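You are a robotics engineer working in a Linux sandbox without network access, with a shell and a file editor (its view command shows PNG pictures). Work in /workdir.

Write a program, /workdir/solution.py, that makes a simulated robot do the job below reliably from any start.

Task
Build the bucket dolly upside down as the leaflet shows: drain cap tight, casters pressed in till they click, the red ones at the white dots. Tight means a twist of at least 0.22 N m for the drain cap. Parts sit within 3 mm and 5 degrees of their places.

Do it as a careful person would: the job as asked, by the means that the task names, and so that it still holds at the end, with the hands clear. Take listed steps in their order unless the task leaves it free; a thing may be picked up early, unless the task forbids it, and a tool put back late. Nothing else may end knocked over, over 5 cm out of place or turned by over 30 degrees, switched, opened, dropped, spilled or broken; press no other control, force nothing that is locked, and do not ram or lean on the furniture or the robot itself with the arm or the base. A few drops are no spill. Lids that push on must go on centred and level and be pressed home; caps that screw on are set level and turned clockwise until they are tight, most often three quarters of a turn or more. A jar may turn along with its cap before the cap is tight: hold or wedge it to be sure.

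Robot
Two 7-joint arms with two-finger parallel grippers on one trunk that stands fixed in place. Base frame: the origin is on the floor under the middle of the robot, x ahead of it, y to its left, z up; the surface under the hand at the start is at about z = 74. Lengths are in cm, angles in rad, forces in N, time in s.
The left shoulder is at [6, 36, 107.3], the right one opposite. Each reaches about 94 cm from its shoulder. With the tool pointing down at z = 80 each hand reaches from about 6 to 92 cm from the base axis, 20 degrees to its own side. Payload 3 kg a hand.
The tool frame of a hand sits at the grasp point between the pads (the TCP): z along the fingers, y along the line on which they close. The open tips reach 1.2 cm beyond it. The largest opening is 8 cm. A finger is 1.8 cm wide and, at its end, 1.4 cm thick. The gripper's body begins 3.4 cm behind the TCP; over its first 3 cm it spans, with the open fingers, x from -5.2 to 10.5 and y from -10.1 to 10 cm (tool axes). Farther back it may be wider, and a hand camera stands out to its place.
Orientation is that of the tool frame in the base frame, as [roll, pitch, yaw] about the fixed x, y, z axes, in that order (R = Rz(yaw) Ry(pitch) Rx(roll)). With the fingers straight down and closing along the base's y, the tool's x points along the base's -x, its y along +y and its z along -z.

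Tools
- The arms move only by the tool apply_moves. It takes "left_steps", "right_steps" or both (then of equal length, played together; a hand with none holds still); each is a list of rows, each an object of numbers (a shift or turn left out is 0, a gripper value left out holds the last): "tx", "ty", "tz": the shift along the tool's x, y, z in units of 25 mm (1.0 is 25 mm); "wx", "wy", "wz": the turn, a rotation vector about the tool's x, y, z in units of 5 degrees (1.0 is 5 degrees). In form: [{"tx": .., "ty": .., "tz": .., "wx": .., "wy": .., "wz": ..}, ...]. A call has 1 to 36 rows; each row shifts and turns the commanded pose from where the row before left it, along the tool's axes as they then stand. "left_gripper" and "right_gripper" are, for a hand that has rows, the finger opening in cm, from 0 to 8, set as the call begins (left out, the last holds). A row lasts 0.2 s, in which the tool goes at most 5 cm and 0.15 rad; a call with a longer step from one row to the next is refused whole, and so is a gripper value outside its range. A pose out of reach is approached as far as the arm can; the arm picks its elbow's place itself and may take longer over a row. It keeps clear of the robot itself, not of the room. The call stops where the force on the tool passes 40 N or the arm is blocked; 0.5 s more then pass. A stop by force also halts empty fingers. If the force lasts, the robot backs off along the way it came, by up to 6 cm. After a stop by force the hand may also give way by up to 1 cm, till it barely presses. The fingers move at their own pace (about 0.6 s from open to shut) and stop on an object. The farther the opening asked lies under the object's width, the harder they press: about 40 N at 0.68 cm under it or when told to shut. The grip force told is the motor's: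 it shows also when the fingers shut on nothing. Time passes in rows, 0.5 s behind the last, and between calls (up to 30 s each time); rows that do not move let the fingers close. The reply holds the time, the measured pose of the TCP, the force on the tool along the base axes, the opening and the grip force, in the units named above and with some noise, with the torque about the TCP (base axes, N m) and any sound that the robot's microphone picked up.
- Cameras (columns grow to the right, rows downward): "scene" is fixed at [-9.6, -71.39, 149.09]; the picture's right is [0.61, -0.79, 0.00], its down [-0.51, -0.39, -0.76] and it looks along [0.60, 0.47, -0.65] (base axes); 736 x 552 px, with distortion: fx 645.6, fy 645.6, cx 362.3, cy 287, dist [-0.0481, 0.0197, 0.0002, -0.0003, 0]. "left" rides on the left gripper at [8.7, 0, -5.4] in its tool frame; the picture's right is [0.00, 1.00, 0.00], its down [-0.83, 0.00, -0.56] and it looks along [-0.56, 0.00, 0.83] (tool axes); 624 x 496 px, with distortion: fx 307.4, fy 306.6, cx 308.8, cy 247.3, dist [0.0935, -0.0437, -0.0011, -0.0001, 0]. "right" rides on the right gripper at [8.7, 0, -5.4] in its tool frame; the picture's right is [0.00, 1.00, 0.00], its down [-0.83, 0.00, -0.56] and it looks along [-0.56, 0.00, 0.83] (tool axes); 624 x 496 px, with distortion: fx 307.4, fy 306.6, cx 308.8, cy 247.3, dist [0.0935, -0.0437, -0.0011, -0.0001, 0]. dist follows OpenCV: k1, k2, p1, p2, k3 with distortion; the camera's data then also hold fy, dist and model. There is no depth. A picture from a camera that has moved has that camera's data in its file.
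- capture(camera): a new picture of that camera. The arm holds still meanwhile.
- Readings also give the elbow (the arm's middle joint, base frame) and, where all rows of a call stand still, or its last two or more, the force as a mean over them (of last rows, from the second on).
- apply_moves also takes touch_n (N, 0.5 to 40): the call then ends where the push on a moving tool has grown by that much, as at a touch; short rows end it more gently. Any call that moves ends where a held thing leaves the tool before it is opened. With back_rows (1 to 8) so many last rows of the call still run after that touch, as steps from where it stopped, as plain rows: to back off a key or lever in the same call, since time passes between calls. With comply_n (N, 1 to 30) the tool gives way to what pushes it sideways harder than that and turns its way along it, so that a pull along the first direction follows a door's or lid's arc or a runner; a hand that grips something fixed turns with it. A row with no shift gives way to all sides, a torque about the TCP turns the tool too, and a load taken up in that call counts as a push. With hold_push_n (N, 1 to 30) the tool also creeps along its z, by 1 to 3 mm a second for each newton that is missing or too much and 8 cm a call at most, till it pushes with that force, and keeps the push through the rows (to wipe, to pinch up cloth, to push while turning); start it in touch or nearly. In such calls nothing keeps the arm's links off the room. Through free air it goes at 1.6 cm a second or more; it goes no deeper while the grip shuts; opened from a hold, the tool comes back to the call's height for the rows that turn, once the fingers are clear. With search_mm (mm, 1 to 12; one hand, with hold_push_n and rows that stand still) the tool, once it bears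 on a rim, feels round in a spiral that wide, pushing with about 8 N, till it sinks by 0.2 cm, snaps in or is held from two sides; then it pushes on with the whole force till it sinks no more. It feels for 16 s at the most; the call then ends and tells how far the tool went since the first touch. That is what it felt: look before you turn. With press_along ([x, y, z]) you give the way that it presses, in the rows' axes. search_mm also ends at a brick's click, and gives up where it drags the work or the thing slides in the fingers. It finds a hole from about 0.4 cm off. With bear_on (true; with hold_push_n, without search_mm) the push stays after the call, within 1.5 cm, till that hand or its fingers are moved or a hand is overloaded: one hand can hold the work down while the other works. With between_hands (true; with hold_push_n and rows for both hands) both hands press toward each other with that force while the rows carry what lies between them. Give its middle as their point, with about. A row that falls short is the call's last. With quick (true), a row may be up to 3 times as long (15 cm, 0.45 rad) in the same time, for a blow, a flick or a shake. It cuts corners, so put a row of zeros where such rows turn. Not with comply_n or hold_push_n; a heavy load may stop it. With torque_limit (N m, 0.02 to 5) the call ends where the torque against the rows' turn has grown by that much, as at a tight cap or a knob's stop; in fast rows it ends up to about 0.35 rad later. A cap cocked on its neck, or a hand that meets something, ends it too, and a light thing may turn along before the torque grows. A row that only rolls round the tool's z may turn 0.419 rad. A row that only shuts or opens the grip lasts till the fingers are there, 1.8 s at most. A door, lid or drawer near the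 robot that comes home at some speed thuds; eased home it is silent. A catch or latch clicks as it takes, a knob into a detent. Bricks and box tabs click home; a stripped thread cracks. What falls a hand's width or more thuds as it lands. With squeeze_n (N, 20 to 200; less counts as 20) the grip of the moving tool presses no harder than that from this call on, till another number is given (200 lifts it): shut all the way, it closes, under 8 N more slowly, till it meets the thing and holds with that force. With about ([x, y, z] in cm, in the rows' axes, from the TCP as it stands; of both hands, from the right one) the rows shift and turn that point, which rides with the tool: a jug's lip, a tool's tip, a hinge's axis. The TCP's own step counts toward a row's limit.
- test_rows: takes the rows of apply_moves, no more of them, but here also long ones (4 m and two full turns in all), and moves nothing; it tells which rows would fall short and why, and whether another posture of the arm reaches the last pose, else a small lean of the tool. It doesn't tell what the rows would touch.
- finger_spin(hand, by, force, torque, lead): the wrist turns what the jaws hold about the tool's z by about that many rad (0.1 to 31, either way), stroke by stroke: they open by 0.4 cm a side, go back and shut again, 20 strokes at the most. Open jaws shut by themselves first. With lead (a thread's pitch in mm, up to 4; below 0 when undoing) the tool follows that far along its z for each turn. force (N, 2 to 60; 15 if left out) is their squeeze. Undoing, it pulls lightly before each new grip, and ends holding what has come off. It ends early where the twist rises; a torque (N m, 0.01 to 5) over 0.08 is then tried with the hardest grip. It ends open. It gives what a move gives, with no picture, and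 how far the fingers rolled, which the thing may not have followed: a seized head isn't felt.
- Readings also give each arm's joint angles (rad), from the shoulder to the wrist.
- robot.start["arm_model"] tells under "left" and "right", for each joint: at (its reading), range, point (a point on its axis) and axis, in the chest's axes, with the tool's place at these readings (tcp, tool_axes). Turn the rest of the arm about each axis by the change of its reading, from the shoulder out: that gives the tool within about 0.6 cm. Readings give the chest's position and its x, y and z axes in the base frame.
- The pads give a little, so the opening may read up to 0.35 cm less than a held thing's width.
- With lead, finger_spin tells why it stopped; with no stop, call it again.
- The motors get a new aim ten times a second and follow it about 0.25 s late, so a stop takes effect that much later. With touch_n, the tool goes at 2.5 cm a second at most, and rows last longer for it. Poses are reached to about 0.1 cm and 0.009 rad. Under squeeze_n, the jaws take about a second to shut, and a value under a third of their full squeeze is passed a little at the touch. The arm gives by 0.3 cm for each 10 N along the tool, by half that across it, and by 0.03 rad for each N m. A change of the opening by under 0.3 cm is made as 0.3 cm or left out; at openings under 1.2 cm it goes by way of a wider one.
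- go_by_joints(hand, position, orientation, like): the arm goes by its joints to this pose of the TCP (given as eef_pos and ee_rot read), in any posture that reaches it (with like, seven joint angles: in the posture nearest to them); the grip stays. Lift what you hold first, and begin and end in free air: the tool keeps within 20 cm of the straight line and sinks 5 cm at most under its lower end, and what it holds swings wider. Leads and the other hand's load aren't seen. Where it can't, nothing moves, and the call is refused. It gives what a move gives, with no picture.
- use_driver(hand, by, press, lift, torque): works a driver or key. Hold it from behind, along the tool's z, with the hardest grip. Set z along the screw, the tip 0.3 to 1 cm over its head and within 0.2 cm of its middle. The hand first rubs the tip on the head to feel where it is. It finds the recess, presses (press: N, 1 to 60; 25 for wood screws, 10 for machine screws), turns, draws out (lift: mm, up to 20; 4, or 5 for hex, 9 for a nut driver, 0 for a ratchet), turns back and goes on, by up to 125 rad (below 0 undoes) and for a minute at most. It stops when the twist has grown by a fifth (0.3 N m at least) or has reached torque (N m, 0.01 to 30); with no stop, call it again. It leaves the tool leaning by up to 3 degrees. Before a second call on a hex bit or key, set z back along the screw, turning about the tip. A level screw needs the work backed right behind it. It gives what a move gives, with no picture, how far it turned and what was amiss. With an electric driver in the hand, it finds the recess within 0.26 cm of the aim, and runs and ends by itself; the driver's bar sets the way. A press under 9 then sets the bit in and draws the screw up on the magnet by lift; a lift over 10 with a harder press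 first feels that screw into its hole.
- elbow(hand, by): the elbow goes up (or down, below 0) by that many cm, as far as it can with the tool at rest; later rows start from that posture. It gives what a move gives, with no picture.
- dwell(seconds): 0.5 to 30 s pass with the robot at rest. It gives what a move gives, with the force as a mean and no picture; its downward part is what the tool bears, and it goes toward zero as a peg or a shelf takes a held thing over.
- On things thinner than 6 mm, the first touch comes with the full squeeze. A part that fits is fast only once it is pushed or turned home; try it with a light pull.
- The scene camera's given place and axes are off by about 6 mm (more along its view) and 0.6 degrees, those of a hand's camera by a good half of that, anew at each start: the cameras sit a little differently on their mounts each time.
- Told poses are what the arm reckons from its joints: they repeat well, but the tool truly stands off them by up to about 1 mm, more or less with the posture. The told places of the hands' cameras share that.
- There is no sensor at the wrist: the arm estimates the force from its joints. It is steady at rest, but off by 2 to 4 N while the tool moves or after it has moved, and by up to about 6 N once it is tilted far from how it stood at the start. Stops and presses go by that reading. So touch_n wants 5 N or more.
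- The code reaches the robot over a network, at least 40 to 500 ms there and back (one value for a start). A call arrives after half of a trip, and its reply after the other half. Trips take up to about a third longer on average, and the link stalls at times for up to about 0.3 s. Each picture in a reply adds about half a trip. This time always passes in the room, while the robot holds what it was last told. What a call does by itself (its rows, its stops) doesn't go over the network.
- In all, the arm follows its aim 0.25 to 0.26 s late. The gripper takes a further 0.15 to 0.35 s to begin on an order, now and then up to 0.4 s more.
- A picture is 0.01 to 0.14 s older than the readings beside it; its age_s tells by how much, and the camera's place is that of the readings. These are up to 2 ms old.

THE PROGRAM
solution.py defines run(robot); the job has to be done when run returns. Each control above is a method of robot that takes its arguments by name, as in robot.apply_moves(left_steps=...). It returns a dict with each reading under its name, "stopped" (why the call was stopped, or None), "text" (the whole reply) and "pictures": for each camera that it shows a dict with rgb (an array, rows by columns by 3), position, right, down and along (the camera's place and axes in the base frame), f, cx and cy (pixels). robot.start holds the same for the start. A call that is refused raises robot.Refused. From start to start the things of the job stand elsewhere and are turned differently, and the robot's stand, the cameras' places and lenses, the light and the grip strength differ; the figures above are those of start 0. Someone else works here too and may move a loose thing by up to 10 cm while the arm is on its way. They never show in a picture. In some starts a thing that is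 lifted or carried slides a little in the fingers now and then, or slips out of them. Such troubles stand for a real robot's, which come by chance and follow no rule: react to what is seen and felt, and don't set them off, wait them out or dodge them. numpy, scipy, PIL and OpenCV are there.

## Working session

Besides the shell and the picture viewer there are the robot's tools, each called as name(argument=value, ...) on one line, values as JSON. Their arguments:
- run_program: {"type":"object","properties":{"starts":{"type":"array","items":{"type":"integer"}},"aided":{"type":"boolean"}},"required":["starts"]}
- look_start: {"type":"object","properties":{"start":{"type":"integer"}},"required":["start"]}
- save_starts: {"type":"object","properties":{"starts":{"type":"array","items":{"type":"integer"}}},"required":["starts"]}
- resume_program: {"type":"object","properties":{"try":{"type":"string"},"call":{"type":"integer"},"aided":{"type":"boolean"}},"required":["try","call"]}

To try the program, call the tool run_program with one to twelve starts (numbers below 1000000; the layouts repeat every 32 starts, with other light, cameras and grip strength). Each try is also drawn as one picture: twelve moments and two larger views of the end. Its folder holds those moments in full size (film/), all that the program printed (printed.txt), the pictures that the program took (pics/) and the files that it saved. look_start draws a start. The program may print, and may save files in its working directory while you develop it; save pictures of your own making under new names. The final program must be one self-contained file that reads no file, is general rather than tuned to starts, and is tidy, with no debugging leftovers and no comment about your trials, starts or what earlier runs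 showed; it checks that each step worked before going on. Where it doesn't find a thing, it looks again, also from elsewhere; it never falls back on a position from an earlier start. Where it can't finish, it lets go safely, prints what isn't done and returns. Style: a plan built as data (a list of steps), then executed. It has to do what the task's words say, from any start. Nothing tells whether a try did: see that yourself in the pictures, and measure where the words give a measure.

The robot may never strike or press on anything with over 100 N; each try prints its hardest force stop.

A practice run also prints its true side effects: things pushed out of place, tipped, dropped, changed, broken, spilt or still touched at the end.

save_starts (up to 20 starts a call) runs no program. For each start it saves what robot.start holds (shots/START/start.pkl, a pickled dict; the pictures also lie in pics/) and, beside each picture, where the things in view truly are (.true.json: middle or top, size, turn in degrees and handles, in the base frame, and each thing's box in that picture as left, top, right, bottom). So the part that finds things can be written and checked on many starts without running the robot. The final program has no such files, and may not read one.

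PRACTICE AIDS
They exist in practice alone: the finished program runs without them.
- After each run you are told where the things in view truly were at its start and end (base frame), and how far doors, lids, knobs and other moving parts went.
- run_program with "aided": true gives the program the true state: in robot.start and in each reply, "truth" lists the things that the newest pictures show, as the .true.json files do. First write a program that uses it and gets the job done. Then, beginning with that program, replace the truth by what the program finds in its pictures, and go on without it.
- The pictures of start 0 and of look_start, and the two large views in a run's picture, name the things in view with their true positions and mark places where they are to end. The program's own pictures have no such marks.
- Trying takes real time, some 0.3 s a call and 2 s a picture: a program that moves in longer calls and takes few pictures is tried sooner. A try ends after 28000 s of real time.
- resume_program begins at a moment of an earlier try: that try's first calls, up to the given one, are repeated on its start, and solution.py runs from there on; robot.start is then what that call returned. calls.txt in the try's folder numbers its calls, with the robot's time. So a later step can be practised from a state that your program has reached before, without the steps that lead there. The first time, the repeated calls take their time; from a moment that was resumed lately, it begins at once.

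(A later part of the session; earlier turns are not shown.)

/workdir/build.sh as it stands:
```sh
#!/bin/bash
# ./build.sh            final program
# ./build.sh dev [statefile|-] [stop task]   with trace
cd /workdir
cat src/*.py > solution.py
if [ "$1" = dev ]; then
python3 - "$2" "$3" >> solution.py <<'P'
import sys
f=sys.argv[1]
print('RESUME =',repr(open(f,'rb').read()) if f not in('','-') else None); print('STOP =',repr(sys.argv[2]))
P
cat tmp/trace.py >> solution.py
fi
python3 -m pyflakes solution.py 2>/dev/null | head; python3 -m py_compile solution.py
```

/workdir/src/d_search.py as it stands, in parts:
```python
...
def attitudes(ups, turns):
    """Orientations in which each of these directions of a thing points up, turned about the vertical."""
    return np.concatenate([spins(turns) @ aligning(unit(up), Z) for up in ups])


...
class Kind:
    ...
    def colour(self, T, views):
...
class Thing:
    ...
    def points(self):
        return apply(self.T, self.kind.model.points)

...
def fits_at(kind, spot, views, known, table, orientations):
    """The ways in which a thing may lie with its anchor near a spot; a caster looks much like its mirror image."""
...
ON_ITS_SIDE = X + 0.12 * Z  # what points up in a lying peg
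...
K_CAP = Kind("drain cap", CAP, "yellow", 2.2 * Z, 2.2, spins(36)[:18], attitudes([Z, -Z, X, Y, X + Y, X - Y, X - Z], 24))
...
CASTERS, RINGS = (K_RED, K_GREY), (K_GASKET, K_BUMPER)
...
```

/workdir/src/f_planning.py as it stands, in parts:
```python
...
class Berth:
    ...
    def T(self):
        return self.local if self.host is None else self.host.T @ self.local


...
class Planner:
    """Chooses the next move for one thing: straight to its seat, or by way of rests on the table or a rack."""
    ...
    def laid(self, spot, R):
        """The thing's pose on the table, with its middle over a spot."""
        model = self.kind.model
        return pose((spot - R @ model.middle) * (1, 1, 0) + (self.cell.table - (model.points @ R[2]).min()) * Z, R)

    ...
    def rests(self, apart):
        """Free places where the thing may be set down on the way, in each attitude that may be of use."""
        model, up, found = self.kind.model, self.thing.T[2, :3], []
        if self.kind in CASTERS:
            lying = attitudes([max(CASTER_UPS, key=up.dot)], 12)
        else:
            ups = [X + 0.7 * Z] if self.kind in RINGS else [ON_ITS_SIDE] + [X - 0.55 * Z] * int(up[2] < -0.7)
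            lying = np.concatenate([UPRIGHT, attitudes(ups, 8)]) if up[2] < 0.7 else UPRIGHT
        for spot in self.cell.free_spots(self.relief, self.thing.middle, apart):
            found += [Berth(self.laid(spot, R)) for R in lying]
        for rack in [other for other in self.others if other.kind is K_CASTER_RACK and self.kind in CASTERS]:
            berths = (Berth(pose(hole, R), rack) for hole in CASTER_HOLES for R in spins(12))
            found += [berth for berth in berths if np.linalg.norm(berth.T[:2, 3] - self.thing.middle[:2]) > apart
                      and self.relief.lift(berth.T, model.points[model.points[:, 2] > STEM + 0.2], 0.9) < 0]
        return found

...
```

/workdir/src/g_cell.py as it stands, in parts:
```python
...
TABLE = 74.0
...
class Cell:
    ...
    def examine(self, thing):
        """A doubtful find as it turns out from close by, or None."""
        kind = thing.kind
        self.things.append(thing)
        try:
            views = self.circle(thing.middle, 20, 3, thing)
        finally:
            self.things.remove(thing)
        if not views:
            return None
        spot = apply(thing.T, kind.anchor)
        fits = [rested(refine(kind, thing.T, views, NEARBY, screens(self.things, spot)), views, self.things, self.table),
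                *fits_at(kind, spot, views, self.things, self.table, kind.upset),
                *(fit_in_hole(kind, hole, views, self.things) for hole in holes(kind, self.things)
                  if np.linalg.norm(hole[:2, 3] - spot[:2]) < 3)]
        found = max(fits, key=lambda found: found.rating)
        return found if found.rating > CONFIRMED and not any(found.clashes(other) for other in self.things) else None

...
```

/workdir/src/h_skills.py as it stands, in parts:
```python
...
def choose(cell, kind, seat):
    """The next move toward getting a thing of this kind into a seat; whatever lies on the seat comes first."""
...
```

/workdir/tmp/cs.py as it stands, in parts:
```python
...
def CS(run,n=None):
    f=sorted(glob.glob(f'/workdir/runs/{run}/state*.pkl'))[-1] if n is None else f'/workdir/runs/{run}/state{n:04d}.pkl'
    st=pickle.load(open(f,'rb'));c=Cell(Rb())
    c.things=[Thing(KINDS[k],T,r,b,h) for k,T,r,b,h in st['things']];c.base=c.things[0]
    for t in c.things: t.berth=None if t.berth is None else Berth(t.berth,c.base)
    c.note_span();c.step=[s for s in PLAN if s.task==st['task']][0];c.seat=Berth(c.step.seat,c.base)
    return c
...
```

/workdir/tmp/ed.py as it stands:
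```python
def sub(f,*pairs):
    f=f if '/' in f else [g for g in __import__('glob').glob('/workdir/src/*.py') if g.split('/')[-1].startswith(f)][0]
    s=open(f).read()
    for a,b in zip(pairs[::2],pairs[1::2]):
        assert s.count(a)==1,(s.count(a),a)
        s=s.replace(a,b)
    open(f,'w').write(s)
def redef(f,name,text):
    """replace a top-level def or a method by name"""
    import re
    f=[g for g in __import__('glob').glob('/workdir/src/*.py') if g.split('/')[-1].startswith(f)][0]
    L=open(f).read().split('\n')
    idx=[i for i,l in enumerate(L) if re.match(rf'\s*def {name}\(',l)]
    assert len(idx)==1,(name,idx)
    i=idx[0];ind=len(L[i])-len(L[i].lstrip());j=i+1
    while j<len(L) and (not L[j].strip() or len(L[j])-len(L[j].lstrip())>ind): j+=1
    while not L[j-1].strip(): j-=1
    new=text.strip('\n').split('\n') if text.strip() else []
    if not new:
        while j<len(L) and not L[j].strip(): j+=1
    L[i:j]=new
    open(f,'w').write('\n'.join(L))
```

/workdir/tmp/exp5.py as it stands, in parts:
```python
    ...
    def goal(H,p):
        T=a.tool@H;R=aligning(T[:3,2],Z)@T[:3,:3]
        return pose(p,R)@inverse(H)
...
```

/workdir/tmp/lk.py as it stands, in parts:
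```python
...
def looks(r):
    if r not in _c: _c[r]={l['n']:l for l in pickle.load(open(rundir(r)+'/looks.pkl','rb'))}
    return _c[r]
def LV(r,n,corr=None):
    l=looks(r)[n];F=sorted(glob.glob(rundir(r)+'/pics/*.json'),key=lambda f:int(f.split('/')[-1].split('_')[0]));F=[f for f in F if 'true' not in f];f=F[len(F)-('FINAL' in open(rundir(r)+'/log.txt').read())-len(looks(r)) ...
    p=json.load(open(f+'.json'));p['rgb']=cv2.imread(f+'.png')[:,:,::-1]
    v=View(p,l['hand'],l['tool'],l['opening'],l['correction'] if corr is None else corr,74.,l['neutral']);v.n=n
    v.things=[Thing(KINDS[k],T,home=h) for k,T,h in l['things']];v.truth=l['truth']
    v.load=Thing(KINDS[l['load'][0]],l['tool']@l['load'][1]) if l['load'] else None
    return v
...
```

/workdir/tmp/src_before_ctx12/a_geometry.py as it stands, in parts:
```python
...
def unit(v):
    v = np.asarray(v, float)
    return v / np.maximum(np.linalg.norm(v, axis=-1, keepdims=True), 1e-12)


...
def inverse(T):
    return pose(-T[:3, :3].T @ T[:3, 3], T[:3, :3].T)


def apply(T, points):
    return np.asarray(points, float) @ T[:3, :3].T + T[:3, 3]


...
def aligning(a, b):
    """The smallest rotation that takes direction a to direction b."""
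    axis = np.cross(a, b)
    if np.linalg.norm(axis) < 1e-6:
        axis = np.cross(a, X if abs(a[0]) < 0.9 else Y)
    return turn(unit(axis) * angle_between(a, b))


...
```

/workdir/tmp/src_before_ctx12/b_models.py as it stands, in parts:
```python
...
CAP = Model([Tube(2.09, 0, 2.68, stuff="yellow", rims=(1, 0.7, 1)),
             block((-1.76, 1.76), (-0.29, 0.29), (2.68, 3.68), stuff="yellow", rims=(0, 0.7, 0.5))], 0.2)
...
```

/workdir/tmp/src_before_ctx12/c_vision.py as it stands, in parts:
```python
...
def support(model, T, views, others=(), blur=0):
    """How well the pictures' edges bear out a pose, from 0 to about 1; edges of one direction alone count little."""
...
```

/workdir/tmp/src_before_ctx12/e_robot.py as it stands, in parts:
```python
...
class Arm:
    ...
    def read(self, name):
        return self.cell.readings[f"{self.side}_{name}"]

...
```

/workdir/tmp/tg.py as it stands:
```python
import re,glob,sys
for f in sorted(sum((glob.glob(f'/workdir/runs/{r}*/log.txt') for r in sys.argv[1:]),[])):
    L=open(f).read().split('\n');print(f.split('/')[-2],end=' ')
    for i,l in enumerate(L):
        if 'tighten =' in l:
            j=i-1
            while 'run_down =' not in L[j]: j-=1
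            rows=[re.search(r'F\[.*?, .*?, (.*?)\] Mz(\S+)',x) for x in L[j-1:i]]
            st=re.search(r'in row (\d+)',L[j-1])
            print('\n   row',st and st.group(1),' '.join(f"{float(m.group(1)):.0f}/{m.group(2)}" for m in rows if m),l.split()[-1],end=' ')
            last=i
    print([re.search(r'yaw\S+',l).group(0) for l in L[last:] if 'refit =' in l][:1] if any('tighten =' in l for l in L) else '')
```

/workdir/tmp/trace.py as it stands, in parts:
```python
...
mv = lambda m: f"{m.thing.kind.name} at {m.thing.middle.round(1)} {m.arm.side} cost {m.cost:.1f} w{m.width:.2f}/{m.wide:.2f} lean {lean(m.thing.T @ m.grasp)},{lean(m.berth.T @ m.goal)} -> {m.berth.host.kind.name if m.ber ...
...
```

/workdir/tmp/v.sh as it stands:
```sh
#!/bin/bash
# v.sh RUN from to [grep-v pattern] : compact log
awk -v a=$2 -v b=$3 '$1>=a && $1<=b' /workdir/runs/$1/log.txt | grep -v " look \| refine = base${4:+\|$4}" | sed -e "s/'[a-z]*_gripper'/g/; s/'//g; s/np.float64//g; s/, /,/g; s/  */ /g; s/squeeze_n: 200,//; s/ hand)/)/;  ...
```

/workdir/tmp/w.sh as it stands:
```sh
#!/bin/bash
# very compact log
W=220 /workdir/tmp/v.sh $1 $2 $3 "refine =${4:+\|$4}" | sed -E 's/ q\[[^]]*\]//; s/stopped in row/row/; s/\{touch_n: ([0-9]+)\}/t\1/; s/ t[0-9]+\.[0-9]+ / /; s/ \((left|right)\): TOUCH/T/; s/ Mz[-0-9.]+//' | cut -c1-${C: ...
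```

View /workdir/tmp/a.png

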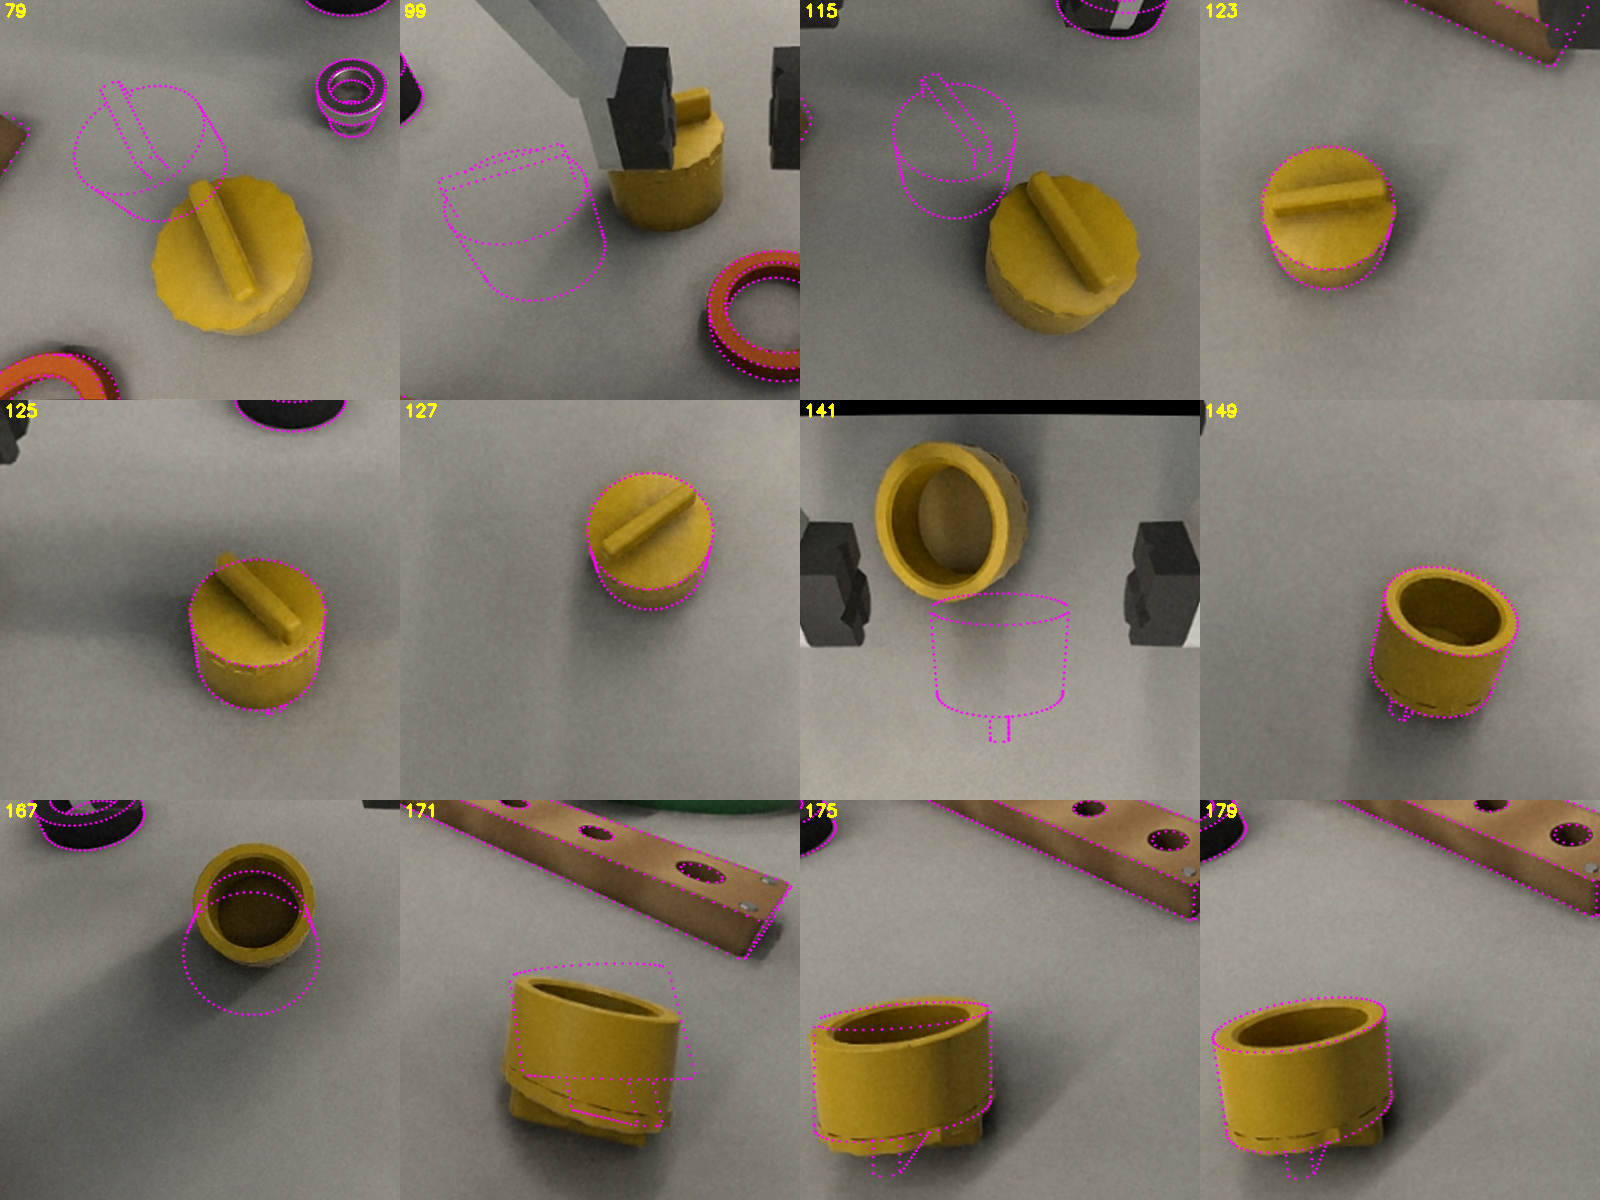

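```bash
cd /workdir && sed -n '/^def rated/,/^def /p;/^def fits_at/,/^def find_all/p' src/d_search.py | head -60; sed -n '/^def find_all/,/^[A-Za-z#]/p' src/d_search.py; sed -n '/^class Tube/,/def distance/p' src/a_geometry.py; sed -n 324,342p src/d_search.py; sed -n '/^STRAINER/,/^CAP/p' src/b_models.py
```

```text
def rated(kind, T, views, others=(), blur=0):
    return Thing(kind, T, support(kind.model, T, views, others, blur) * (0.4 + 0.6 * min(1.0, kind.colour(T, views) / 0.5)))


def peaks(scores, apart, count):
def fits_at(kind, spot, views, known, table, orientations):
    """The ways in which a thing may lie with its anchor near a spot; a caster looks much like its mirror image."""
    others = screens(known, spot)
    floors = np.unique(floor_heights(spot + np.vstack([0 * Z, 2.5 * around(6)]), known, table))
    found = [search(kind, spot, views, floors, orientations, others)]
    if kind in CASTERS and found[0].rating > DOUBTFUL:
        found.append(refine(kind, found[0].T @ MIRRORED, views, NEARBY, others))
    return [rested(thing, views, known, table) for thing in found]


def fit_in_hole(kind, hole, views, known):
    R = spins(1 if kind in ROUND else 60)
    return climb(kind, R, hole[:3, 3] + R @ kind.anchor, views, 0.35, STANDING, (8, 4, 3), screens(known, hole[:3, 3] + kind.anchor * Z))


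def candidates(kind, views, known, table, wanted, upset, area):
    """Fits of a kind, wherever there is a sign of one."""
    orientations = kind.upset if upset else kind.usual
    for hole in holes(kind, known):
        chosen = best_views(views, apply(hole, kind.anchor * Z), 3)
        if chosen:
            yield fit_in_hole(kind, hole, chosen, known)
    if kind.blob < 2:
        spots = [apply(T, kind.anchor) for T in shape_spots(
            kind, views, orientations, lambda p: floor_heights(p, known, table), 3 * wanted + 12, area, 0.5 if upset else 0.35)]
    else:
        heights = table + np.array((1.5, 4, 6.5) if kind.anchor[2] > 5 else (kind.anchor[2], kind.anchor[2] + 3))
        spots = colour_spots(kind, views, heights, known, 2 * wanted + (12 if kind is K_GREY else 3), area)
    for spot in spots:
        chosen = best_views(views, spot, 3)
        if chosen:
            yield from fits_at(kind, spot, chosen, known, table, orientations)


def find_all(kind, views, known, table, wanted, upset=False, area=AREA):
def find_all(kind, views, known, table, wanted, upset=False, area=AREA):
    """Up to so many things of a kind that are not among the known ones, the surest first."""
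    kept = []
    for thing in sorted(candidates(kind, views, known, table, wanted, upset, area), key=lambda t: -t.rating):
        if thing.rating > DOUBTFUL and not any(thing.clashes(other) for other in known + kept):
            kept.append(thing)
    return kept[:wanted]


STANDING = (0.15, 0.15, 0.02, 1e-4, 1e-4, 0.3)  # the spread of a thing in a hole
class Tube:
    """A cylinder about the z of its frame, bored if inner is over 0."""

    def __init__(self, outer, low, high, inner=0.0, frame=None, stuff=None, rims=(1, 1, 1)):
        self.outer, self.low, self.high, self.inner = outer, low, high, inner
        self.frame = pose() if frame is None else frame
        self.back = inverse(self.frame)
        self.stuff, self.rims = stuff, rims  # rims: weights of the low rim, the high rim, the sides

    def edges(self, eye, spacing):
        found = []
        for radius in filter(None, (self.outer, self.inner)):
            ring = around(max(10, int(2 * np.pi * radius / spacing)))
            for height, weight in zip((self.low, self.high), self.rims):
                if weight:
                    found.append((ring * radius + height * Z, np.cross(Z, ring), weight))
        far = np.hypot(eye[0], eye[1])
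        if far > self.outer and self.rims[2]:
            count = max(1, int((self.high - self.low) / spacing))
            heights = self.low + (np.arange(count) + 0.5) / count * (self.high - self.low)
            for side in (-1, 1):
                a = np.arctan2(eye[1], eye[0]) + side * np.arccos(self.outer / far)
                foot = self.outer * np.array([np.cos(a), np.sin(a), 0])
                found.append((foot + heights[:, None] * Z, np.tile(Z, (count, 1)), self.rims[2]))
        return found

    def crossed(self, start, way):
        """How long the rays run inside the solid."""
        a = np.maximum(way[:, 0] ** 2 + way[:, 1] ** 2, 1e-12)
        middle = -(start[:, 0] * way[:, 0] + start[:, 1] * way[:, 1]) / a
        closest = start[:, 0] ** 2 + start[:, 1] ** 2 - a * middle ** 2
        first, last = slab(start[:, 2], way[:, 2], self.low + SKIN, self.high - SKIN)
        first = np.maximum(first, 0)

        def within(radius):
            half = np.sqrt(np.maximum(radius ** 2 - closest, 0) / a)
            return np.maximum(np.minimum(last, middle + half) - np.maximum(first, middle - half), 0)

        return within(self.outer - SKIN) - (within(self.inner + SKIN) if self.inner else 0)

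    def distance(self, p):
K_BASE = Kind("base", BASE, "green", PLATE * Z, 12, spins(180)[:36])
K_CASTER_RACK = Kind("caster rack", CASTER_RACK, "wood", 2.8 * Z, 9, spins(72)[:36])
K_SLEEVE_RACK = Kind("sleeve rack", SLEEVE_RACK, "wood", 2.0 * Z, 8, spins(72)[:36])
K_LEAFLET = Kind("leaflet", LEAFLET, "paper", LEAFLET.middle, 14, turn(np.linspace(-0.45, 0.45, 23)[:, None] * Z), detail=120)
K_STRAINER = Kind("strainer", STRAINER, "steel", 2.0 * Z, 1.2, UPRIGHT, TOPPLED)
K_GASKET = Kind("gasket", GASKET, "orange", 0.4 * Z, 2.6, UPRIGHT, TIPPED)
K_CAP = Kind("drain cap", CAP, "yellow", 2.2 * Z, 2.2, spins(36)[:18], attitudes([Z, -Z, X, Y, X + Y, X - Y, X - Z], 24))
K_BUMPER = Kind("bumper", BUMPER, "black", 0.9 * Z, 3.2, UPRIGHT, TIPPED)
K_SLEEVE = Kind("sleeve", SLEEVE, "white", 2.7 * Z, 1.2, UPRIGHT, TOPPLED)
K_RED = Kind("red caster", RED_CASTER, "red", WHEEL, 2.3, TUMBLED[TUMBLED[:, 2, 2] > -0.6], TUMBLED)
K_GREY = Kind("grey caster", GREY_CASTER, "tyre", WHEEL, 2.3, K_RED.usual, TUMBLED)

FLOORS = (K_BASE, K_CASTER_RACK, K_SLEEVE_RACK)
CASTERS, RINGS = (K_RED, K_GREY), (K_GASKET, K_BUMPER)
HEAD_ON = {kind: Kind(kind.name, caster_model(kind.stuff, kind is K_RED, True), kind.stuff, WHEEL, 2.3, UPRIGHT, detail=90) for kind in CASTERS}
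ROUND = RINGS + (K_STRAINER, K_SLEEVE)
HOLES = {(K_CASTER_RACK, K_RED): CASTER_HOLES, (K_CASTER_RACK, K_GREY): CASTER_HOLES, (K_SLEEVE_RACK, K_SLEEVE): SLEEVE_HOLES,
         (K_BASE, K_STRAINER): [3.95 * Z], (K_BASE, K_CAP): [4.85 * Z], (K_BASE, K_SLEEVE): SOCKETS + 3.95 * Z,
         (K_BASE, K_RED): SOCKETS + 4.7 * Z, (K_BASE, K_GREY): SOCKETS + 4.7 * Z}
STRAINER = flanged_model(1.305, 0.96, 0.86, 1.52, 2.31, "steel")
SLEEVE = flanged_model(1.245, 0.81, 0.52, 2.28, 2.98, "white")
GASKET = Model([Tube(2.18, 0, 0.79, 1.69, stuff="orange", rims=(0.7, 1, 1))], 0.2)
BUMPER = Model([Tube(2.7, 0, 1.52, 1.79, stuff="black")], 0.25)
CAP = Model([Tube(2.09, 0, 2.68, stuff="yellow", rims=(1, 0.7, 1)),
```

```bash
cd /workdir && sed -n '/^def search/,/^def /p;/^def climb/,/^def /p' src/d_search.py | head -50; cat > tmp/t3.py <<'E'
from cs import *
import dev
# cap fits from the examine views: upright (123-127), on its head (149-153)
r='037_start54';c=CS(r,113);known=[t for t in c.things if t.kind is not K_CAP]
L=looks(r)
sets=[((123,125,127),(65.3,-27.5,76)),((149,151,153),(65.7,-23.3,76)),((117,119,121),(65.3,-27.5,76))]
for ns,spot in sets:
    vs=[LV(r,n) for n in ns]
    for name,O in (('up',attitudes([Z],24)),('down',attitudes([-Z],24)),('head',attitudes([0.6*Y-Z,-0.6*Y-Z],24)),('all',K_CAP.upset)):
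        t=fits_at(K_CAP,np.array(spot),vs,known,74.,O)[0]
        print(ns,name,round(t.rating,2),t.middle,'up',t.T[2,:3],'low',t.points[:,2].min().round(2))
E
cd tmp; OMP_NUM_THREADS=1 python3 t3.py
```

```text
def climb(kind, R, p, views, stride, spread, keeps, others=(), axes=np.eye(3)):
    """Narrows many rough poses down to the best fitting one."""
    rng = np.random.default_rng(0)
    lever = 1.8 / kind.model.radius * np.ones(3)
    scores = kind.scores(R, p, views, stride)
    for keep in keeps:
        best = np.argsort(-scores)[:keep]
        stride = max(0.6 * stride, 0.06)
        noise = rng.normal(size=(len(best), 40, 6)) * (np.arange(40) > 0)[:, None]
        noise = (noise * np.minimum(0.7 * stride * np.r_[1, 1, 1, lever], 0.4 * np.array(spread))).reshape(-1, 6)
        R = turn(noise[:, 3:] @ axes.T) @ np.repeat(R[best], 40, 0)
        p = np.repeat(p[best], 40, 0) + noise[:, :3] @ axes.T
        scores = kind.scores(R, p, views, stride).reshape(-1, 40)
        best = scores.argmax(1) + 40 * np.arange(len(scores))
        R, p, scores = R[best], p[best], scores.ravel()[best]
    tried = []
    for i in np.argsort(-scores):
        if len(tried) < 3 and all(np.linalg.norm(R[i] - R[j]) + 0.5 * np.linalg.norm(p[i] - p[j]) > 0.25 for j in tried):
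            tried.append(i)
    fitted = [fit(kind.model, pose(p[i] - R[i] @ kind.anchor, R[i]), views, spread, (4, 3, 2, 1.5), others, axes) for i in tried]
    return max((rated(kind, T, views, others) for T in fitted), key=lambda thing: thing.rating)


def search(kind, spot, views, floors, orientations, others=()):
def search(kind, spot, views, floors, orientations, others=()):
    """The best fitting pose of a kind with its anchor near a spot, resting on one of the floors."""
    span = 0.6 * kind.blob + 0.3
    steps = np.linspace(-span, span, int(np.clip(np.sqrt(20000 / len(orientations)), 5, 15)))
    offsets = np.stack(np.meshgrid(steps, steps, floors), -1).reshape(-1, 3) + spot * (1, 1, 0)
    p = (offsets[None] + kind.rises(orientations)[:, None, None] * Z).reshape(-1, 3)
    spread = FREE if np.ptp(orientations[:, 2, 2]) > 0.01 else LEVEL
    keeps = (160, 80, 30, 12) if len(orientations) > 100 else (26, 13, 5, 3)
    return climb(kind, np.repeat(orientations, len(offsets), 0), p, views, steps[1] - steps[0], spread, keeps, others)


def refine(kind, T, views, spread, others=(), axes=np.eye(3)):
(123, 125, 127) up 0.74 [ 65.28 -27.51  75.84] up [0. 0. 1.] low 74.0
(123, 125, 127) down 0.77 [ 65.27 -27.52  74.9 ] up [-0. -0. -1.] low 73.06
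(123, 125, 127) head 0.36 [ 65.13 -27.15  75.79] up [ 0.    0.53 -0.85] low 73.98
(123, 125, 127) all 0.74 [ 65.28 -27.51  75.84] up [0. 0. 1.] low 74.0
(149, 151, 153) up 0.3 [ 65.63 -23.45  75.84] up [0. 0. 1.] low 74.0
(149, 151, 153) down 0.27 [ 65.78 -23.47  75.84] up [-0.  0. -1.] low 74.0
(149, 151, 153) head 0.86 [ 65.66 -23.31  75.83] up [ 0.   -0.52 -0.86] low 74.03
(149, 151, 153) all 0.86 [ 65.65 -23.3   75.86] up [-0.3   0.42 -0.85] low 73.63
(117, 119, 121) up 0.73 [ 65.26 -27.52  75.84] up [0. 0. 1.] low 74.0
(117, 119, 121) down 0.79 [ 65.26 -27.51  74.89] up [ 0. -0. -1.] low 73.05
(117, 119, 121) head 0.46 [ 64.82 -27.29  75.79] up [-0.   -0.52 -0.85] low 73.99
(117, 119, 121) all 0.79 [ 65.25 -27.5   74.88] up [ 0.01 -0.01 -1.  ] low 73.03
```

```bash
cd /workdir && grep -n "self.table\b" src/c_vision.py | head -3; python3 - <<'E'
import sys; sys.path.insert(0,'tmp')
from ed import *
redef('d','rated','''
def rated(kind, T, views, others=(), blur=0):
    """A thing with how well the views bear it out; a pose that reaches into the table counts for less."""
    sunk = TABLE - 0.5 - apply(T, kind.model.points)[:, 2].min()
    rating = support(kind.model, T, views, others, blur) * (0.4 + 0.6 * min(1.0, kind.colour(T, views) / 0.5))
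    return Thing(kind, T, rating - 0.4 * max(0, sunk))
''')
sub('d','attitudes([Z, -Z, X, Y, X + Y, X - Y, X - Z], 24))','attitudes([Z, -Z, X, Y, X + Y, X - Y, 0.6 * Y - Z], 24))')
sub('g','''                *fits_at(kind, spot, views, self.things, self.table, kind.upset),
''','''                *fits_at(kind, spot, views, self.things, self.table, kind.upset),
                *([] if kind in CASTERS else fits_at(kind, spot, views, self.things, self.table, kind.usual)),
''')
sub('f','''            ups = [X + 0.7 * Z] if self.kind in RINGS else [ON_ITS_SIDE] + [X - 0.55 * Z] * int(up[2] < -0.7)
''','''            on_its_head = up[2] < -0.7 and self.kind is not K_CAP  # the squat cap would not topple from there
            ups = [X + 0.7 * Z] if self.kind in RINGS else [ON_ITS_SIDE] + [X - 0.55 * Z] * int(on_its_head)
''')
E
grep -n "TABLE\b" src/*.py | cut -c1-140; grep -n "\.table = \|table=" src/*.py; sed -n '/^class View/,/def correct/p' src/c_vision.py | head -30; sed -n 1,14p src/b_models.py
```

```text
src/d_search.py:147:    sunk = TABLE - 0.5 - apply(T, kind.model.points)[:, 2].min()
src/g_cell.py:5:TABLE = 74.0
src/g_cell.py:39:        self.robot, self.readings, self.table = robot, robot.start, TABLE
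src/g_cell.py:39:        self.robot, self.readings, self.table = robot, robot.start, TABLE
class View:
    """A hand camera's picture, undistorted, with its edge maps and the fingers masked."""

    def __init__(self, picture, hand, tool, opening, correction, table, neutral=None):
        self.hand, self.tool = hand, tool
        self.told = pose(picture["position"], Rotation.from_matrix(
            np.stack([picture["right"], picture["down"], picture["along"]], 1)).as_matrix())
        self.focal = np.array([picture["f"], picture.get("fy", picture["f"])], float)
        self.centre = np.array([picture["cx"], picture["cy"]], float)
        self.correct(correction)
        K = np.array([[self.focal[0], 0, self.centre[0]], [0, self.focal[1], self.centre[1]], [0, 0, 1]])
        height, width = picture["rgb"].shape[:2]
        maps = cv2.initUndistortRectifyMap(K, np.array(picture.get("dist", np.zeros(5)), float), None, K,
                                           (width, height), cv2.CV_32FC1)
        rgb = cv2.remap(np.asarray(picture["rgb"], np.float32), *maps, cv2.INTER_CUBIC, borderMode=cv2.BORDER_REPLICATE)
        self.clear = ((maps[0] > 3) & (maps[0] < width - 4) & (maps[1] > 3) & (maps[1] < height - 4)).astype(np.uint8)
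        self.clear[:3] = self.clear[-3:] = self.clear[:, :3] = self.clear[:, -3:] = 0
        self.clear &= 1 - self.cover(finger_model(opening), tool, 5)
        smooth = cv2.GaussianBlur(rgb.clip(0, 255), (0, 0), 0.7)
        self.du, self.dv = (packed(cv2.Scharr(smooth, -1, *d, scale=1 / 32)) for d in ((1, 0), (0, 1)))
        self.noise = max(0.7, float(np.median(np.linalg.norm(unpacked(self.du[::3, ::3]), axis=2))))
        r, g, b = np.moveaxis(np.log(smooth + 4), 2, 0)
        tones = np.stack([(r + g + b) / 3, r - g, g - b], -1)
        self.neutral = self.table_tone(tones, table, neutral)
        self.tones = (tones - self.neutral).astype(np.float16)
        self.grains, self.stuffs = {}, {}

    def table_tone(self, image, table, otherwise):
        """The bare table's tone, against which colours are told."""
        spots = np.stack(np.meshgrid(np.arange(42, 84.0), np.arange(-55, 45.0), [table]), -1).reshape(-1, 3)


# ------------------------------------------------------------------ the gripper (in the tool's frame)

CAMERA = np.array([8.7, 0, -5.4])
CAMERA_LEAN = 0.596  # between the tool's z and the camera's view
PAD = 0.3  # the pads' middle lies this far beyond the TCP
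DOWN = np.diag([-1.0, 1.0, -1.0])


def finger_model(opening, margin=0.0):
    g, m = opening / 2, margin
    solids = []
    for side in (1, -1):
```

```bash
cd /workdir && sed -n '/^# -.* the \(things\|parts\)/,+4p' src/b_models.py; python3 - <<'E'
import sys; sys.path.insert(0,'tmp')
from ed import *
sub('g','TABLE = 74.0\n','')
s=open('src/d_search.py').read();print(s[:700])
E
```

```text
# ------------------------------------------------------------------ the things (z up, origin under their middle)

PLATE, SOCKET_TOP, SPIGOT_TOP = 3.45, 6.2, 5.55
SOCKETS = 14.2 * around(5)
BRAKED = (2, 3)  # the sockets with the white dots


# ------------------------------------------------------------------ finding things

AREA = ((31, 100), (-76, 66))  # the spans of x and y in which things are sought
SURE, DOUBTFUL = 0.45, 0.25  # ratings of a fit


def sphere(count):
    z = 1 - (2 * np.arange(count) + 1) / count
    a = np.arange(count) * np.pi * (3 - 5 ** 0.5)
    return np.stack([np.sqrt(1 - z * z) * np.cos(a), np.sqrt(1 - z * z) * np.sin(a), z], 1)


def spins(count):
    return turn(np.arange(count)[:, None] * 2 * np.pi / count * Z)


def attitudes(ups, turns):
    """Orientations in which each of these directions of a thing points up, turned about the vertical."""
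    return np.concatenate([spins(turns) @ aligning(u
```

```bash
cd /workdir && python3 - <<'E'
import sys; sys.path.insert(0,'tmp')
from ed import *
sub('d','AREA = ((31, 100), (-76, 66))','TABLE = 74.0\nAREA = ((31, 100), (-76, 66))')
E
./build.sh dev; cd tmp; cat >> t3.py <<'E'
c=CS(r,167)
for t in c.loose:
    if t.kind is K_CAP: print(t.T[2,:3]);t.T=Planner(c,t).laid(t.middle,aligning(unit(np.array([0,.6,-1])),Z));cap=t
for k in range(4):
    m=choose(c,K_CAP,c.seat);print(mv(m),m.berth.T[2,:3],(m.berth.T@m.goal@inverse(m.grasp))[2,:3])
    if m.berth is c.seat: break
    cap.T=Planner(c,cap).laid(apply(m.berth.T,CAP.middle),aligning(m.berth.T[:3,:3]@X,Z)@m.berth.T[:3,:3]) if m.berth.T[2,2]<0.5 else m.berth.T
E
OMP_NUM_THREADS=1 python3 t3.py | grep -v "head\| up 0"; cd ..; ./build.sh dev runs/037_start54/state0141.pkl "bumper over socket 1"; sed -n '/RESUME/p' tmp/trace.py | cut -c1-220
```

```text
(123, 125, 127) down 0.59 [ 65.27 -27.52  74.9 ] up [-0. -0. -1.] low 73.06
(123, 125, 127) all 0.74 [ 65.28 -27.51  75.84] up [0. 0. 1.] low 74.0
(149, 151, 153) down 0.27 [ 65.78 -23.47  75.84] up [-0.  0. -1.] low 74.0
(149, 151, 153) all 0.86 [ 65.65 -23.29  75.86] up [-0.2   0.48 -0.85] low 73.8
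(117, 119, 121) down 0.61 [ 65.26 -27.51  74.89] up [ 0. -0. -1.] low 73.05
(117, 119, 121) all 0.73 [ 65.26 -27.52  75.84] up [0. 0. 1.] low 74.0
[ 0.77 -0.04 -0.63]
drain cap at [ 68.1 -29.1  75.8] right cost 20.5 w4.18/5.48 lean 25,40 -> table [ 67.  -23.5  76.1] [0.99 0.   0.12] [0.   0.99 0.12]
drain cap at [ 67.  -25.3  76.1] right cost 12.8 w4.18/5.48 lean 22,44 -> table [ 67.  -25.3  74. ] [0. 0. 1.] [0.39 0.   0.92]
drain cap at [ 67.  -25.3  75.8] right cost 0.4 w4.18/5.48 lean 0,0 -> base [52.9  9.2 78.2] [ 0. -0.  1.] [ 0. -0.  1.]
        if RESUME:
            st = pickle.loads(RESUME); _S['n'] = _S['n0'] = st['n']
```

resume_program(try="037_start54", call=141, aided=true)

```text
start 54: the program ran to its end; ended at 676 s after 105 calls; force stops 0; side effects: none; picture: runs/038_start54/film.png
truly, at the start (base frame, cm): rubber bumper middle [48.8, -24.0, 74.8], turned -20.0 degrees; caster sleeve middle [40.7, -22.2, 75.5], turned -177.0 degrees; rubber bumper middle [80.5, -29.1, 74.8], turned 23.0 degrees; caster sleeve middle [46.8, -17.9, 75.5], turned 110.0 degrees; rubber bumper middle [55.9, -38.4, 74.8], turned 8.0 degrees; caster sleeve middle [79.7, -13.3, 75.5], turned 177.0 degrees; rubber bumper middle [42.3, -41.6, 74.8], turned 88.0 degrees; caster sleeve middle [34.9, -3.6, 75.5], turned 7.0 degrees; rubber bumper middle [78.5, -5.8, 74.8], turned -5.0 degrees; caster sleeve middle [38.1, -32.2, 75.5], turned 134.0 degrees; drain strainer middle [71.6, -30.3, 75.2], turned -41.0 degrees; drain gasket middle [60.0, -22.9, 74.4], turned -81.0 degrees; plain caster middle [35.7, 46.1, 75.5], turned 142.0 degrees; plain caster middle [58.7, 54.8, 75.5], turned 37.0 degrees; braked caster middle [50.0, 31.1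, 78.3], turned 83.0 degrees; braked caster middle [70.0, 39.3, 75.5], turned 129.0 degrees
truly, at the end (base frame, cm): rubber bumper middle [48.8, -24.0, 74.8], turned -20.0 degrees; caster sleeve middle [40.7, -22.2, 75.5], turned -177.0 degrees; rubber bumper middle [80.5, -29.1, 74.8], turned 23.0 degrees; caster sleeve middle [46.8, -17.9, 75.5], turned 110.0 degrees; rubber bumper middle [55.9, -38.4, 74.8], turned 8.0 degrees; caster sleeve middle [79.7, -13.3, 75.5], turned 177.0 degrees; rubber bumper middle [42.3, -41.6, 74.8], turned 88.0 degrees; caster sleeve middle [34.9, -3.6, 75.5], turned 7.0 degrees; rubber bumper middle [78.5, -5.8, 74.8], turned -5.0 degrees; caster sleeve middle [38.1, -32.2, 75.5], turned 134.0 degrees; drain gasket middle [53.2, 9.1, 77.8], turned 41.0 degrees; plain caster middle [35.7, 46.1, 75.5], turned 142.0 degrees; plain caster middle [58.7, 54.8, 75.5], turned 37.0 degrees; braked caster middle [50.0, 31.1, 78.3], turned 83.0 degrees; braked caster middle [70.0, 39.3, 75.5], turned 129.0 degrees; plain caster middle [59.0, 35.2, 78.8], turned -90.0 degrees
  ~~~~~~^^^^^^^^^^^^^^^^^^
  File "solution.py", line 2456, in co
    if s.task.startswith(STOP): raise SystemError('stop')
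                                ^^^^^^^^^^^^^^^^^^^^^^^^^
SystemError: stop
```

```bash
cd /workdir && grep "carry_out: \|MISHAP\|sighted: \|FINAL\|VALUE\|examine =\|seated =\|tighten =" runs/038_start54/log.txt | cut -c1-150; python3 tmp/tg.py 037 | cut -c1-150; for s in 51 52 53; do n=$(grep "MISHAP" runs/037_start$s/log.txt | awk '{print $1}'); echo; C=150 tmp/w.sh 037_start$s $((n-7)) $((n+0)) | tail -12; done
```

```text
 141  carry_out: ===== drain cap screwed tight  real 190s cpu 1s
 165    examine = drain cap r0.87 [65.21, -24.15, 77.43] up[0.24, 0.47, -0.85] yaw176.9 
 165   sighted: drain cap at [ 65.6 -23.3  75.9] right cost 20.9 w4.18/5.48 lean 35,29 -> table [ 58.8 -22.8  76.1]
 183  carry_out: ===== drain cap screwed tight  real 263s cpu 13s
 183   sighted: drain cap at [ 57.  -23.   76.1] left cost 13.0 w4.18/5.48 lean 22,44 -> table [77.  47.2 74. ]
 200  carry_out: ===== drain cap screwed tight  real 308s cpu 23s
 200   sighted: drain cap at [76.3 48.  75.8] left cost 0.5 w4.18/5.48 lean 0,0 -> base [52.9  9.2 78.2]
 202  carry_out: ===== drain cap screwed tight  real 312s cpu 23s
 202   sighted: drain cap at [76.3 48.  75.8] left cost 0.5 w4.18/5.48 lean 0,0 -> base [52.9  9.2 78.2]
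 240   tighten = True
 245   seated = True
 246  FINAL bum74.8 sle75.5 bum74.8 sle75.5 bum74.8 bum74.8 sle75.5 bum74.8 sle75.5 str79.2 gas77.8 cas75.5/142 cas75.5/37 cas78.3/83 cas75.5/129 cas7
037_start51 
   row 23 -1/-0.22 23/0.02 20/0.1 24/0.69 24/0.02 True ['yaw2.0']
037_start52 
   row 27 1/0.06 20/0.0 24/-0.02 24/0.07 23/0.14 22/0.04 22/0.22 22/0.2 22/-0.1 22/0.16 22/0.02 False 
   row 22 2/-0.06 18/-0.1 23/0.05 23/0.38 22/0.49 24/0.76 20/0.19 True ['yaw0.8']
037_start53 
   row 22 1/-0.16 24/0.02 21/0.31 21/0.52 22/0.05 True ['yaw0.4']
037_start54 
037_start55 
   row 26 1/0.04 23/0.07 23/0.11 23/0.14 22/0.05 22/0.1 20/0.12 21/0.13 20/0.15 21/0.05 False 
   row 6 2/0.19 21/0.27 20/0.2 28/0.08 28/0.7 29/-0.07 True ['yaw-0.2']
037_start56 
   row 22 2/0.02 19/-0.01 28/0.46 23/0.25 25/1.0 25/0.25 True ['yaw0.5']

 78 . l14 p[55.97,59.85,110.18] F[0.1,-1.0,0.9] w8.02 
 79 . r10 {g: 3.91} p[73.68,-53.42,82.67] F[-1.2,-1.3,0.0] w3.95 
 80 locate = True strainer r0.65 [73.46,-53.26,74.0] up[0.0,-0.0,1.0] yaw-12.5 TRUTH d[0.06,0.04,-0.05] tilt0 yaw71.0
 80 sighted = True
 80 take: 
 81 . r5 {g: 3.91} p[73.48,-53.27,78.14] F[-1.4,-0.8,0.5] w3.95 
 82 . r6 t8 p[73.48,-53.29,76.69] F[-1.7,0.3,1.0] w3.95 
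 83 . r1 {squeeze_n: 25,g: 0.0} p[73.48,-53.28,76.68] F[-1.6,-0.4,0.4] w0.0 
 84 . r1 {g: 3.91} p[73.48,-53.28,76.68] F[-1.6,-0.5,0.4] w3.91 
 84 MISHAP the grasp of a strainer failed
 84 carry_out: ===== strainer into the drain real 316s cpu 83s
 84 sighted: strainer at [ 73.5 -53.3 75.2] right cost 0.5 w2.61/3.91 lean 0,0 -> base [ 58. -11. 77.9]

 612 . l5 p[67.95,-21.13,85.54] F[-6.9,7.4,22.2] w2.76 
 613 . l5 p[67.97,-21.17,85.52] F[-6.9,6.9,25.2] w2.76 
 614 . l5 p[68.02,-21.19,85.5] F[-8.4,8.6,28.6] w2.76 
 615 . l5 p[68.02,-21.22,85.49] F[-8.2,9.8,31.2] w2.76 
 616 . l5 p[68.33,-21.43,85.58] F[-1.7,3.9,8.5] w2.76 row 4 (left): the force on the tool passed its limit at 40 N (the readings are from after the st
 617 . l2 p[68.3,-21.39,85.65] F[-0.1,1.1,3.9] w2.76 
 618 . l1 {g: 4.3} p[68.2,-21.48,85.67] F[-0.8,-0.8,1.8] w4.27 
 619 . l5 p[68.22,-21.44,89.13] F[-1.0,1.2,1.1] w4.27 
 619 MISHAP a grey caster did not click
 619 carry_out: ===== grey caster into socket 5 real 1569s cpu 154s
 619 sighted: grey caster at [ 68.3 -21. 83.5] right cost 0.6 w3.00/4.30 lean 3,0 -> base [ 67.8 -19.4 78.5]

 538 . l11 {g: 7.6} p[68.38,12.06,82.35] F[1.9,0.3,0.8] w7.58 
 540 . l6 {g: 7.6} p[62.83,17.76,86.34] F[0.6,-0.6,0.0] w7.58 
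 541 locate = True grey caster r0.71 [63.73,11.43,75.5] up[0.9,0.43,-0.0] yaw-64.5 TRUTH d[5.59,5.8,-7.6] tilt0 yaw-89.0
 541 sighted = True
 541 take: 
 542 . l6 {g: 7.6} p[68.87,11.69,78.97] F[0.7,1.3,-0.3] w7.58 
 543 . l10 t8 p[68.51,12.06,76.35] F[2.1,-0.6,2.9] w7.58 
 544 . l1 {g: 0.0} p[68.44,11.77,76.4] F[2.5,-7.3,0.3] w3.56 
 545 . l1 {g: 7.6} p[68.44,11.75,76.41] F[1.7,-0.2,-0.9] w7.56 
 545 MISHAP the grasp of a grey caster failed
 545 carry_out: ===== grey caster into socket 5 real 1466s cpu 158s
 545 sighted: grey caster at [68.3 12.2 75.5] left cost 24.2 w6.90/7.60 lean 14,14 -> table [81.2 8.9 75.5]
```

```bash
cd /workdir && ./build.sh dev
```

```text
(no output)
```

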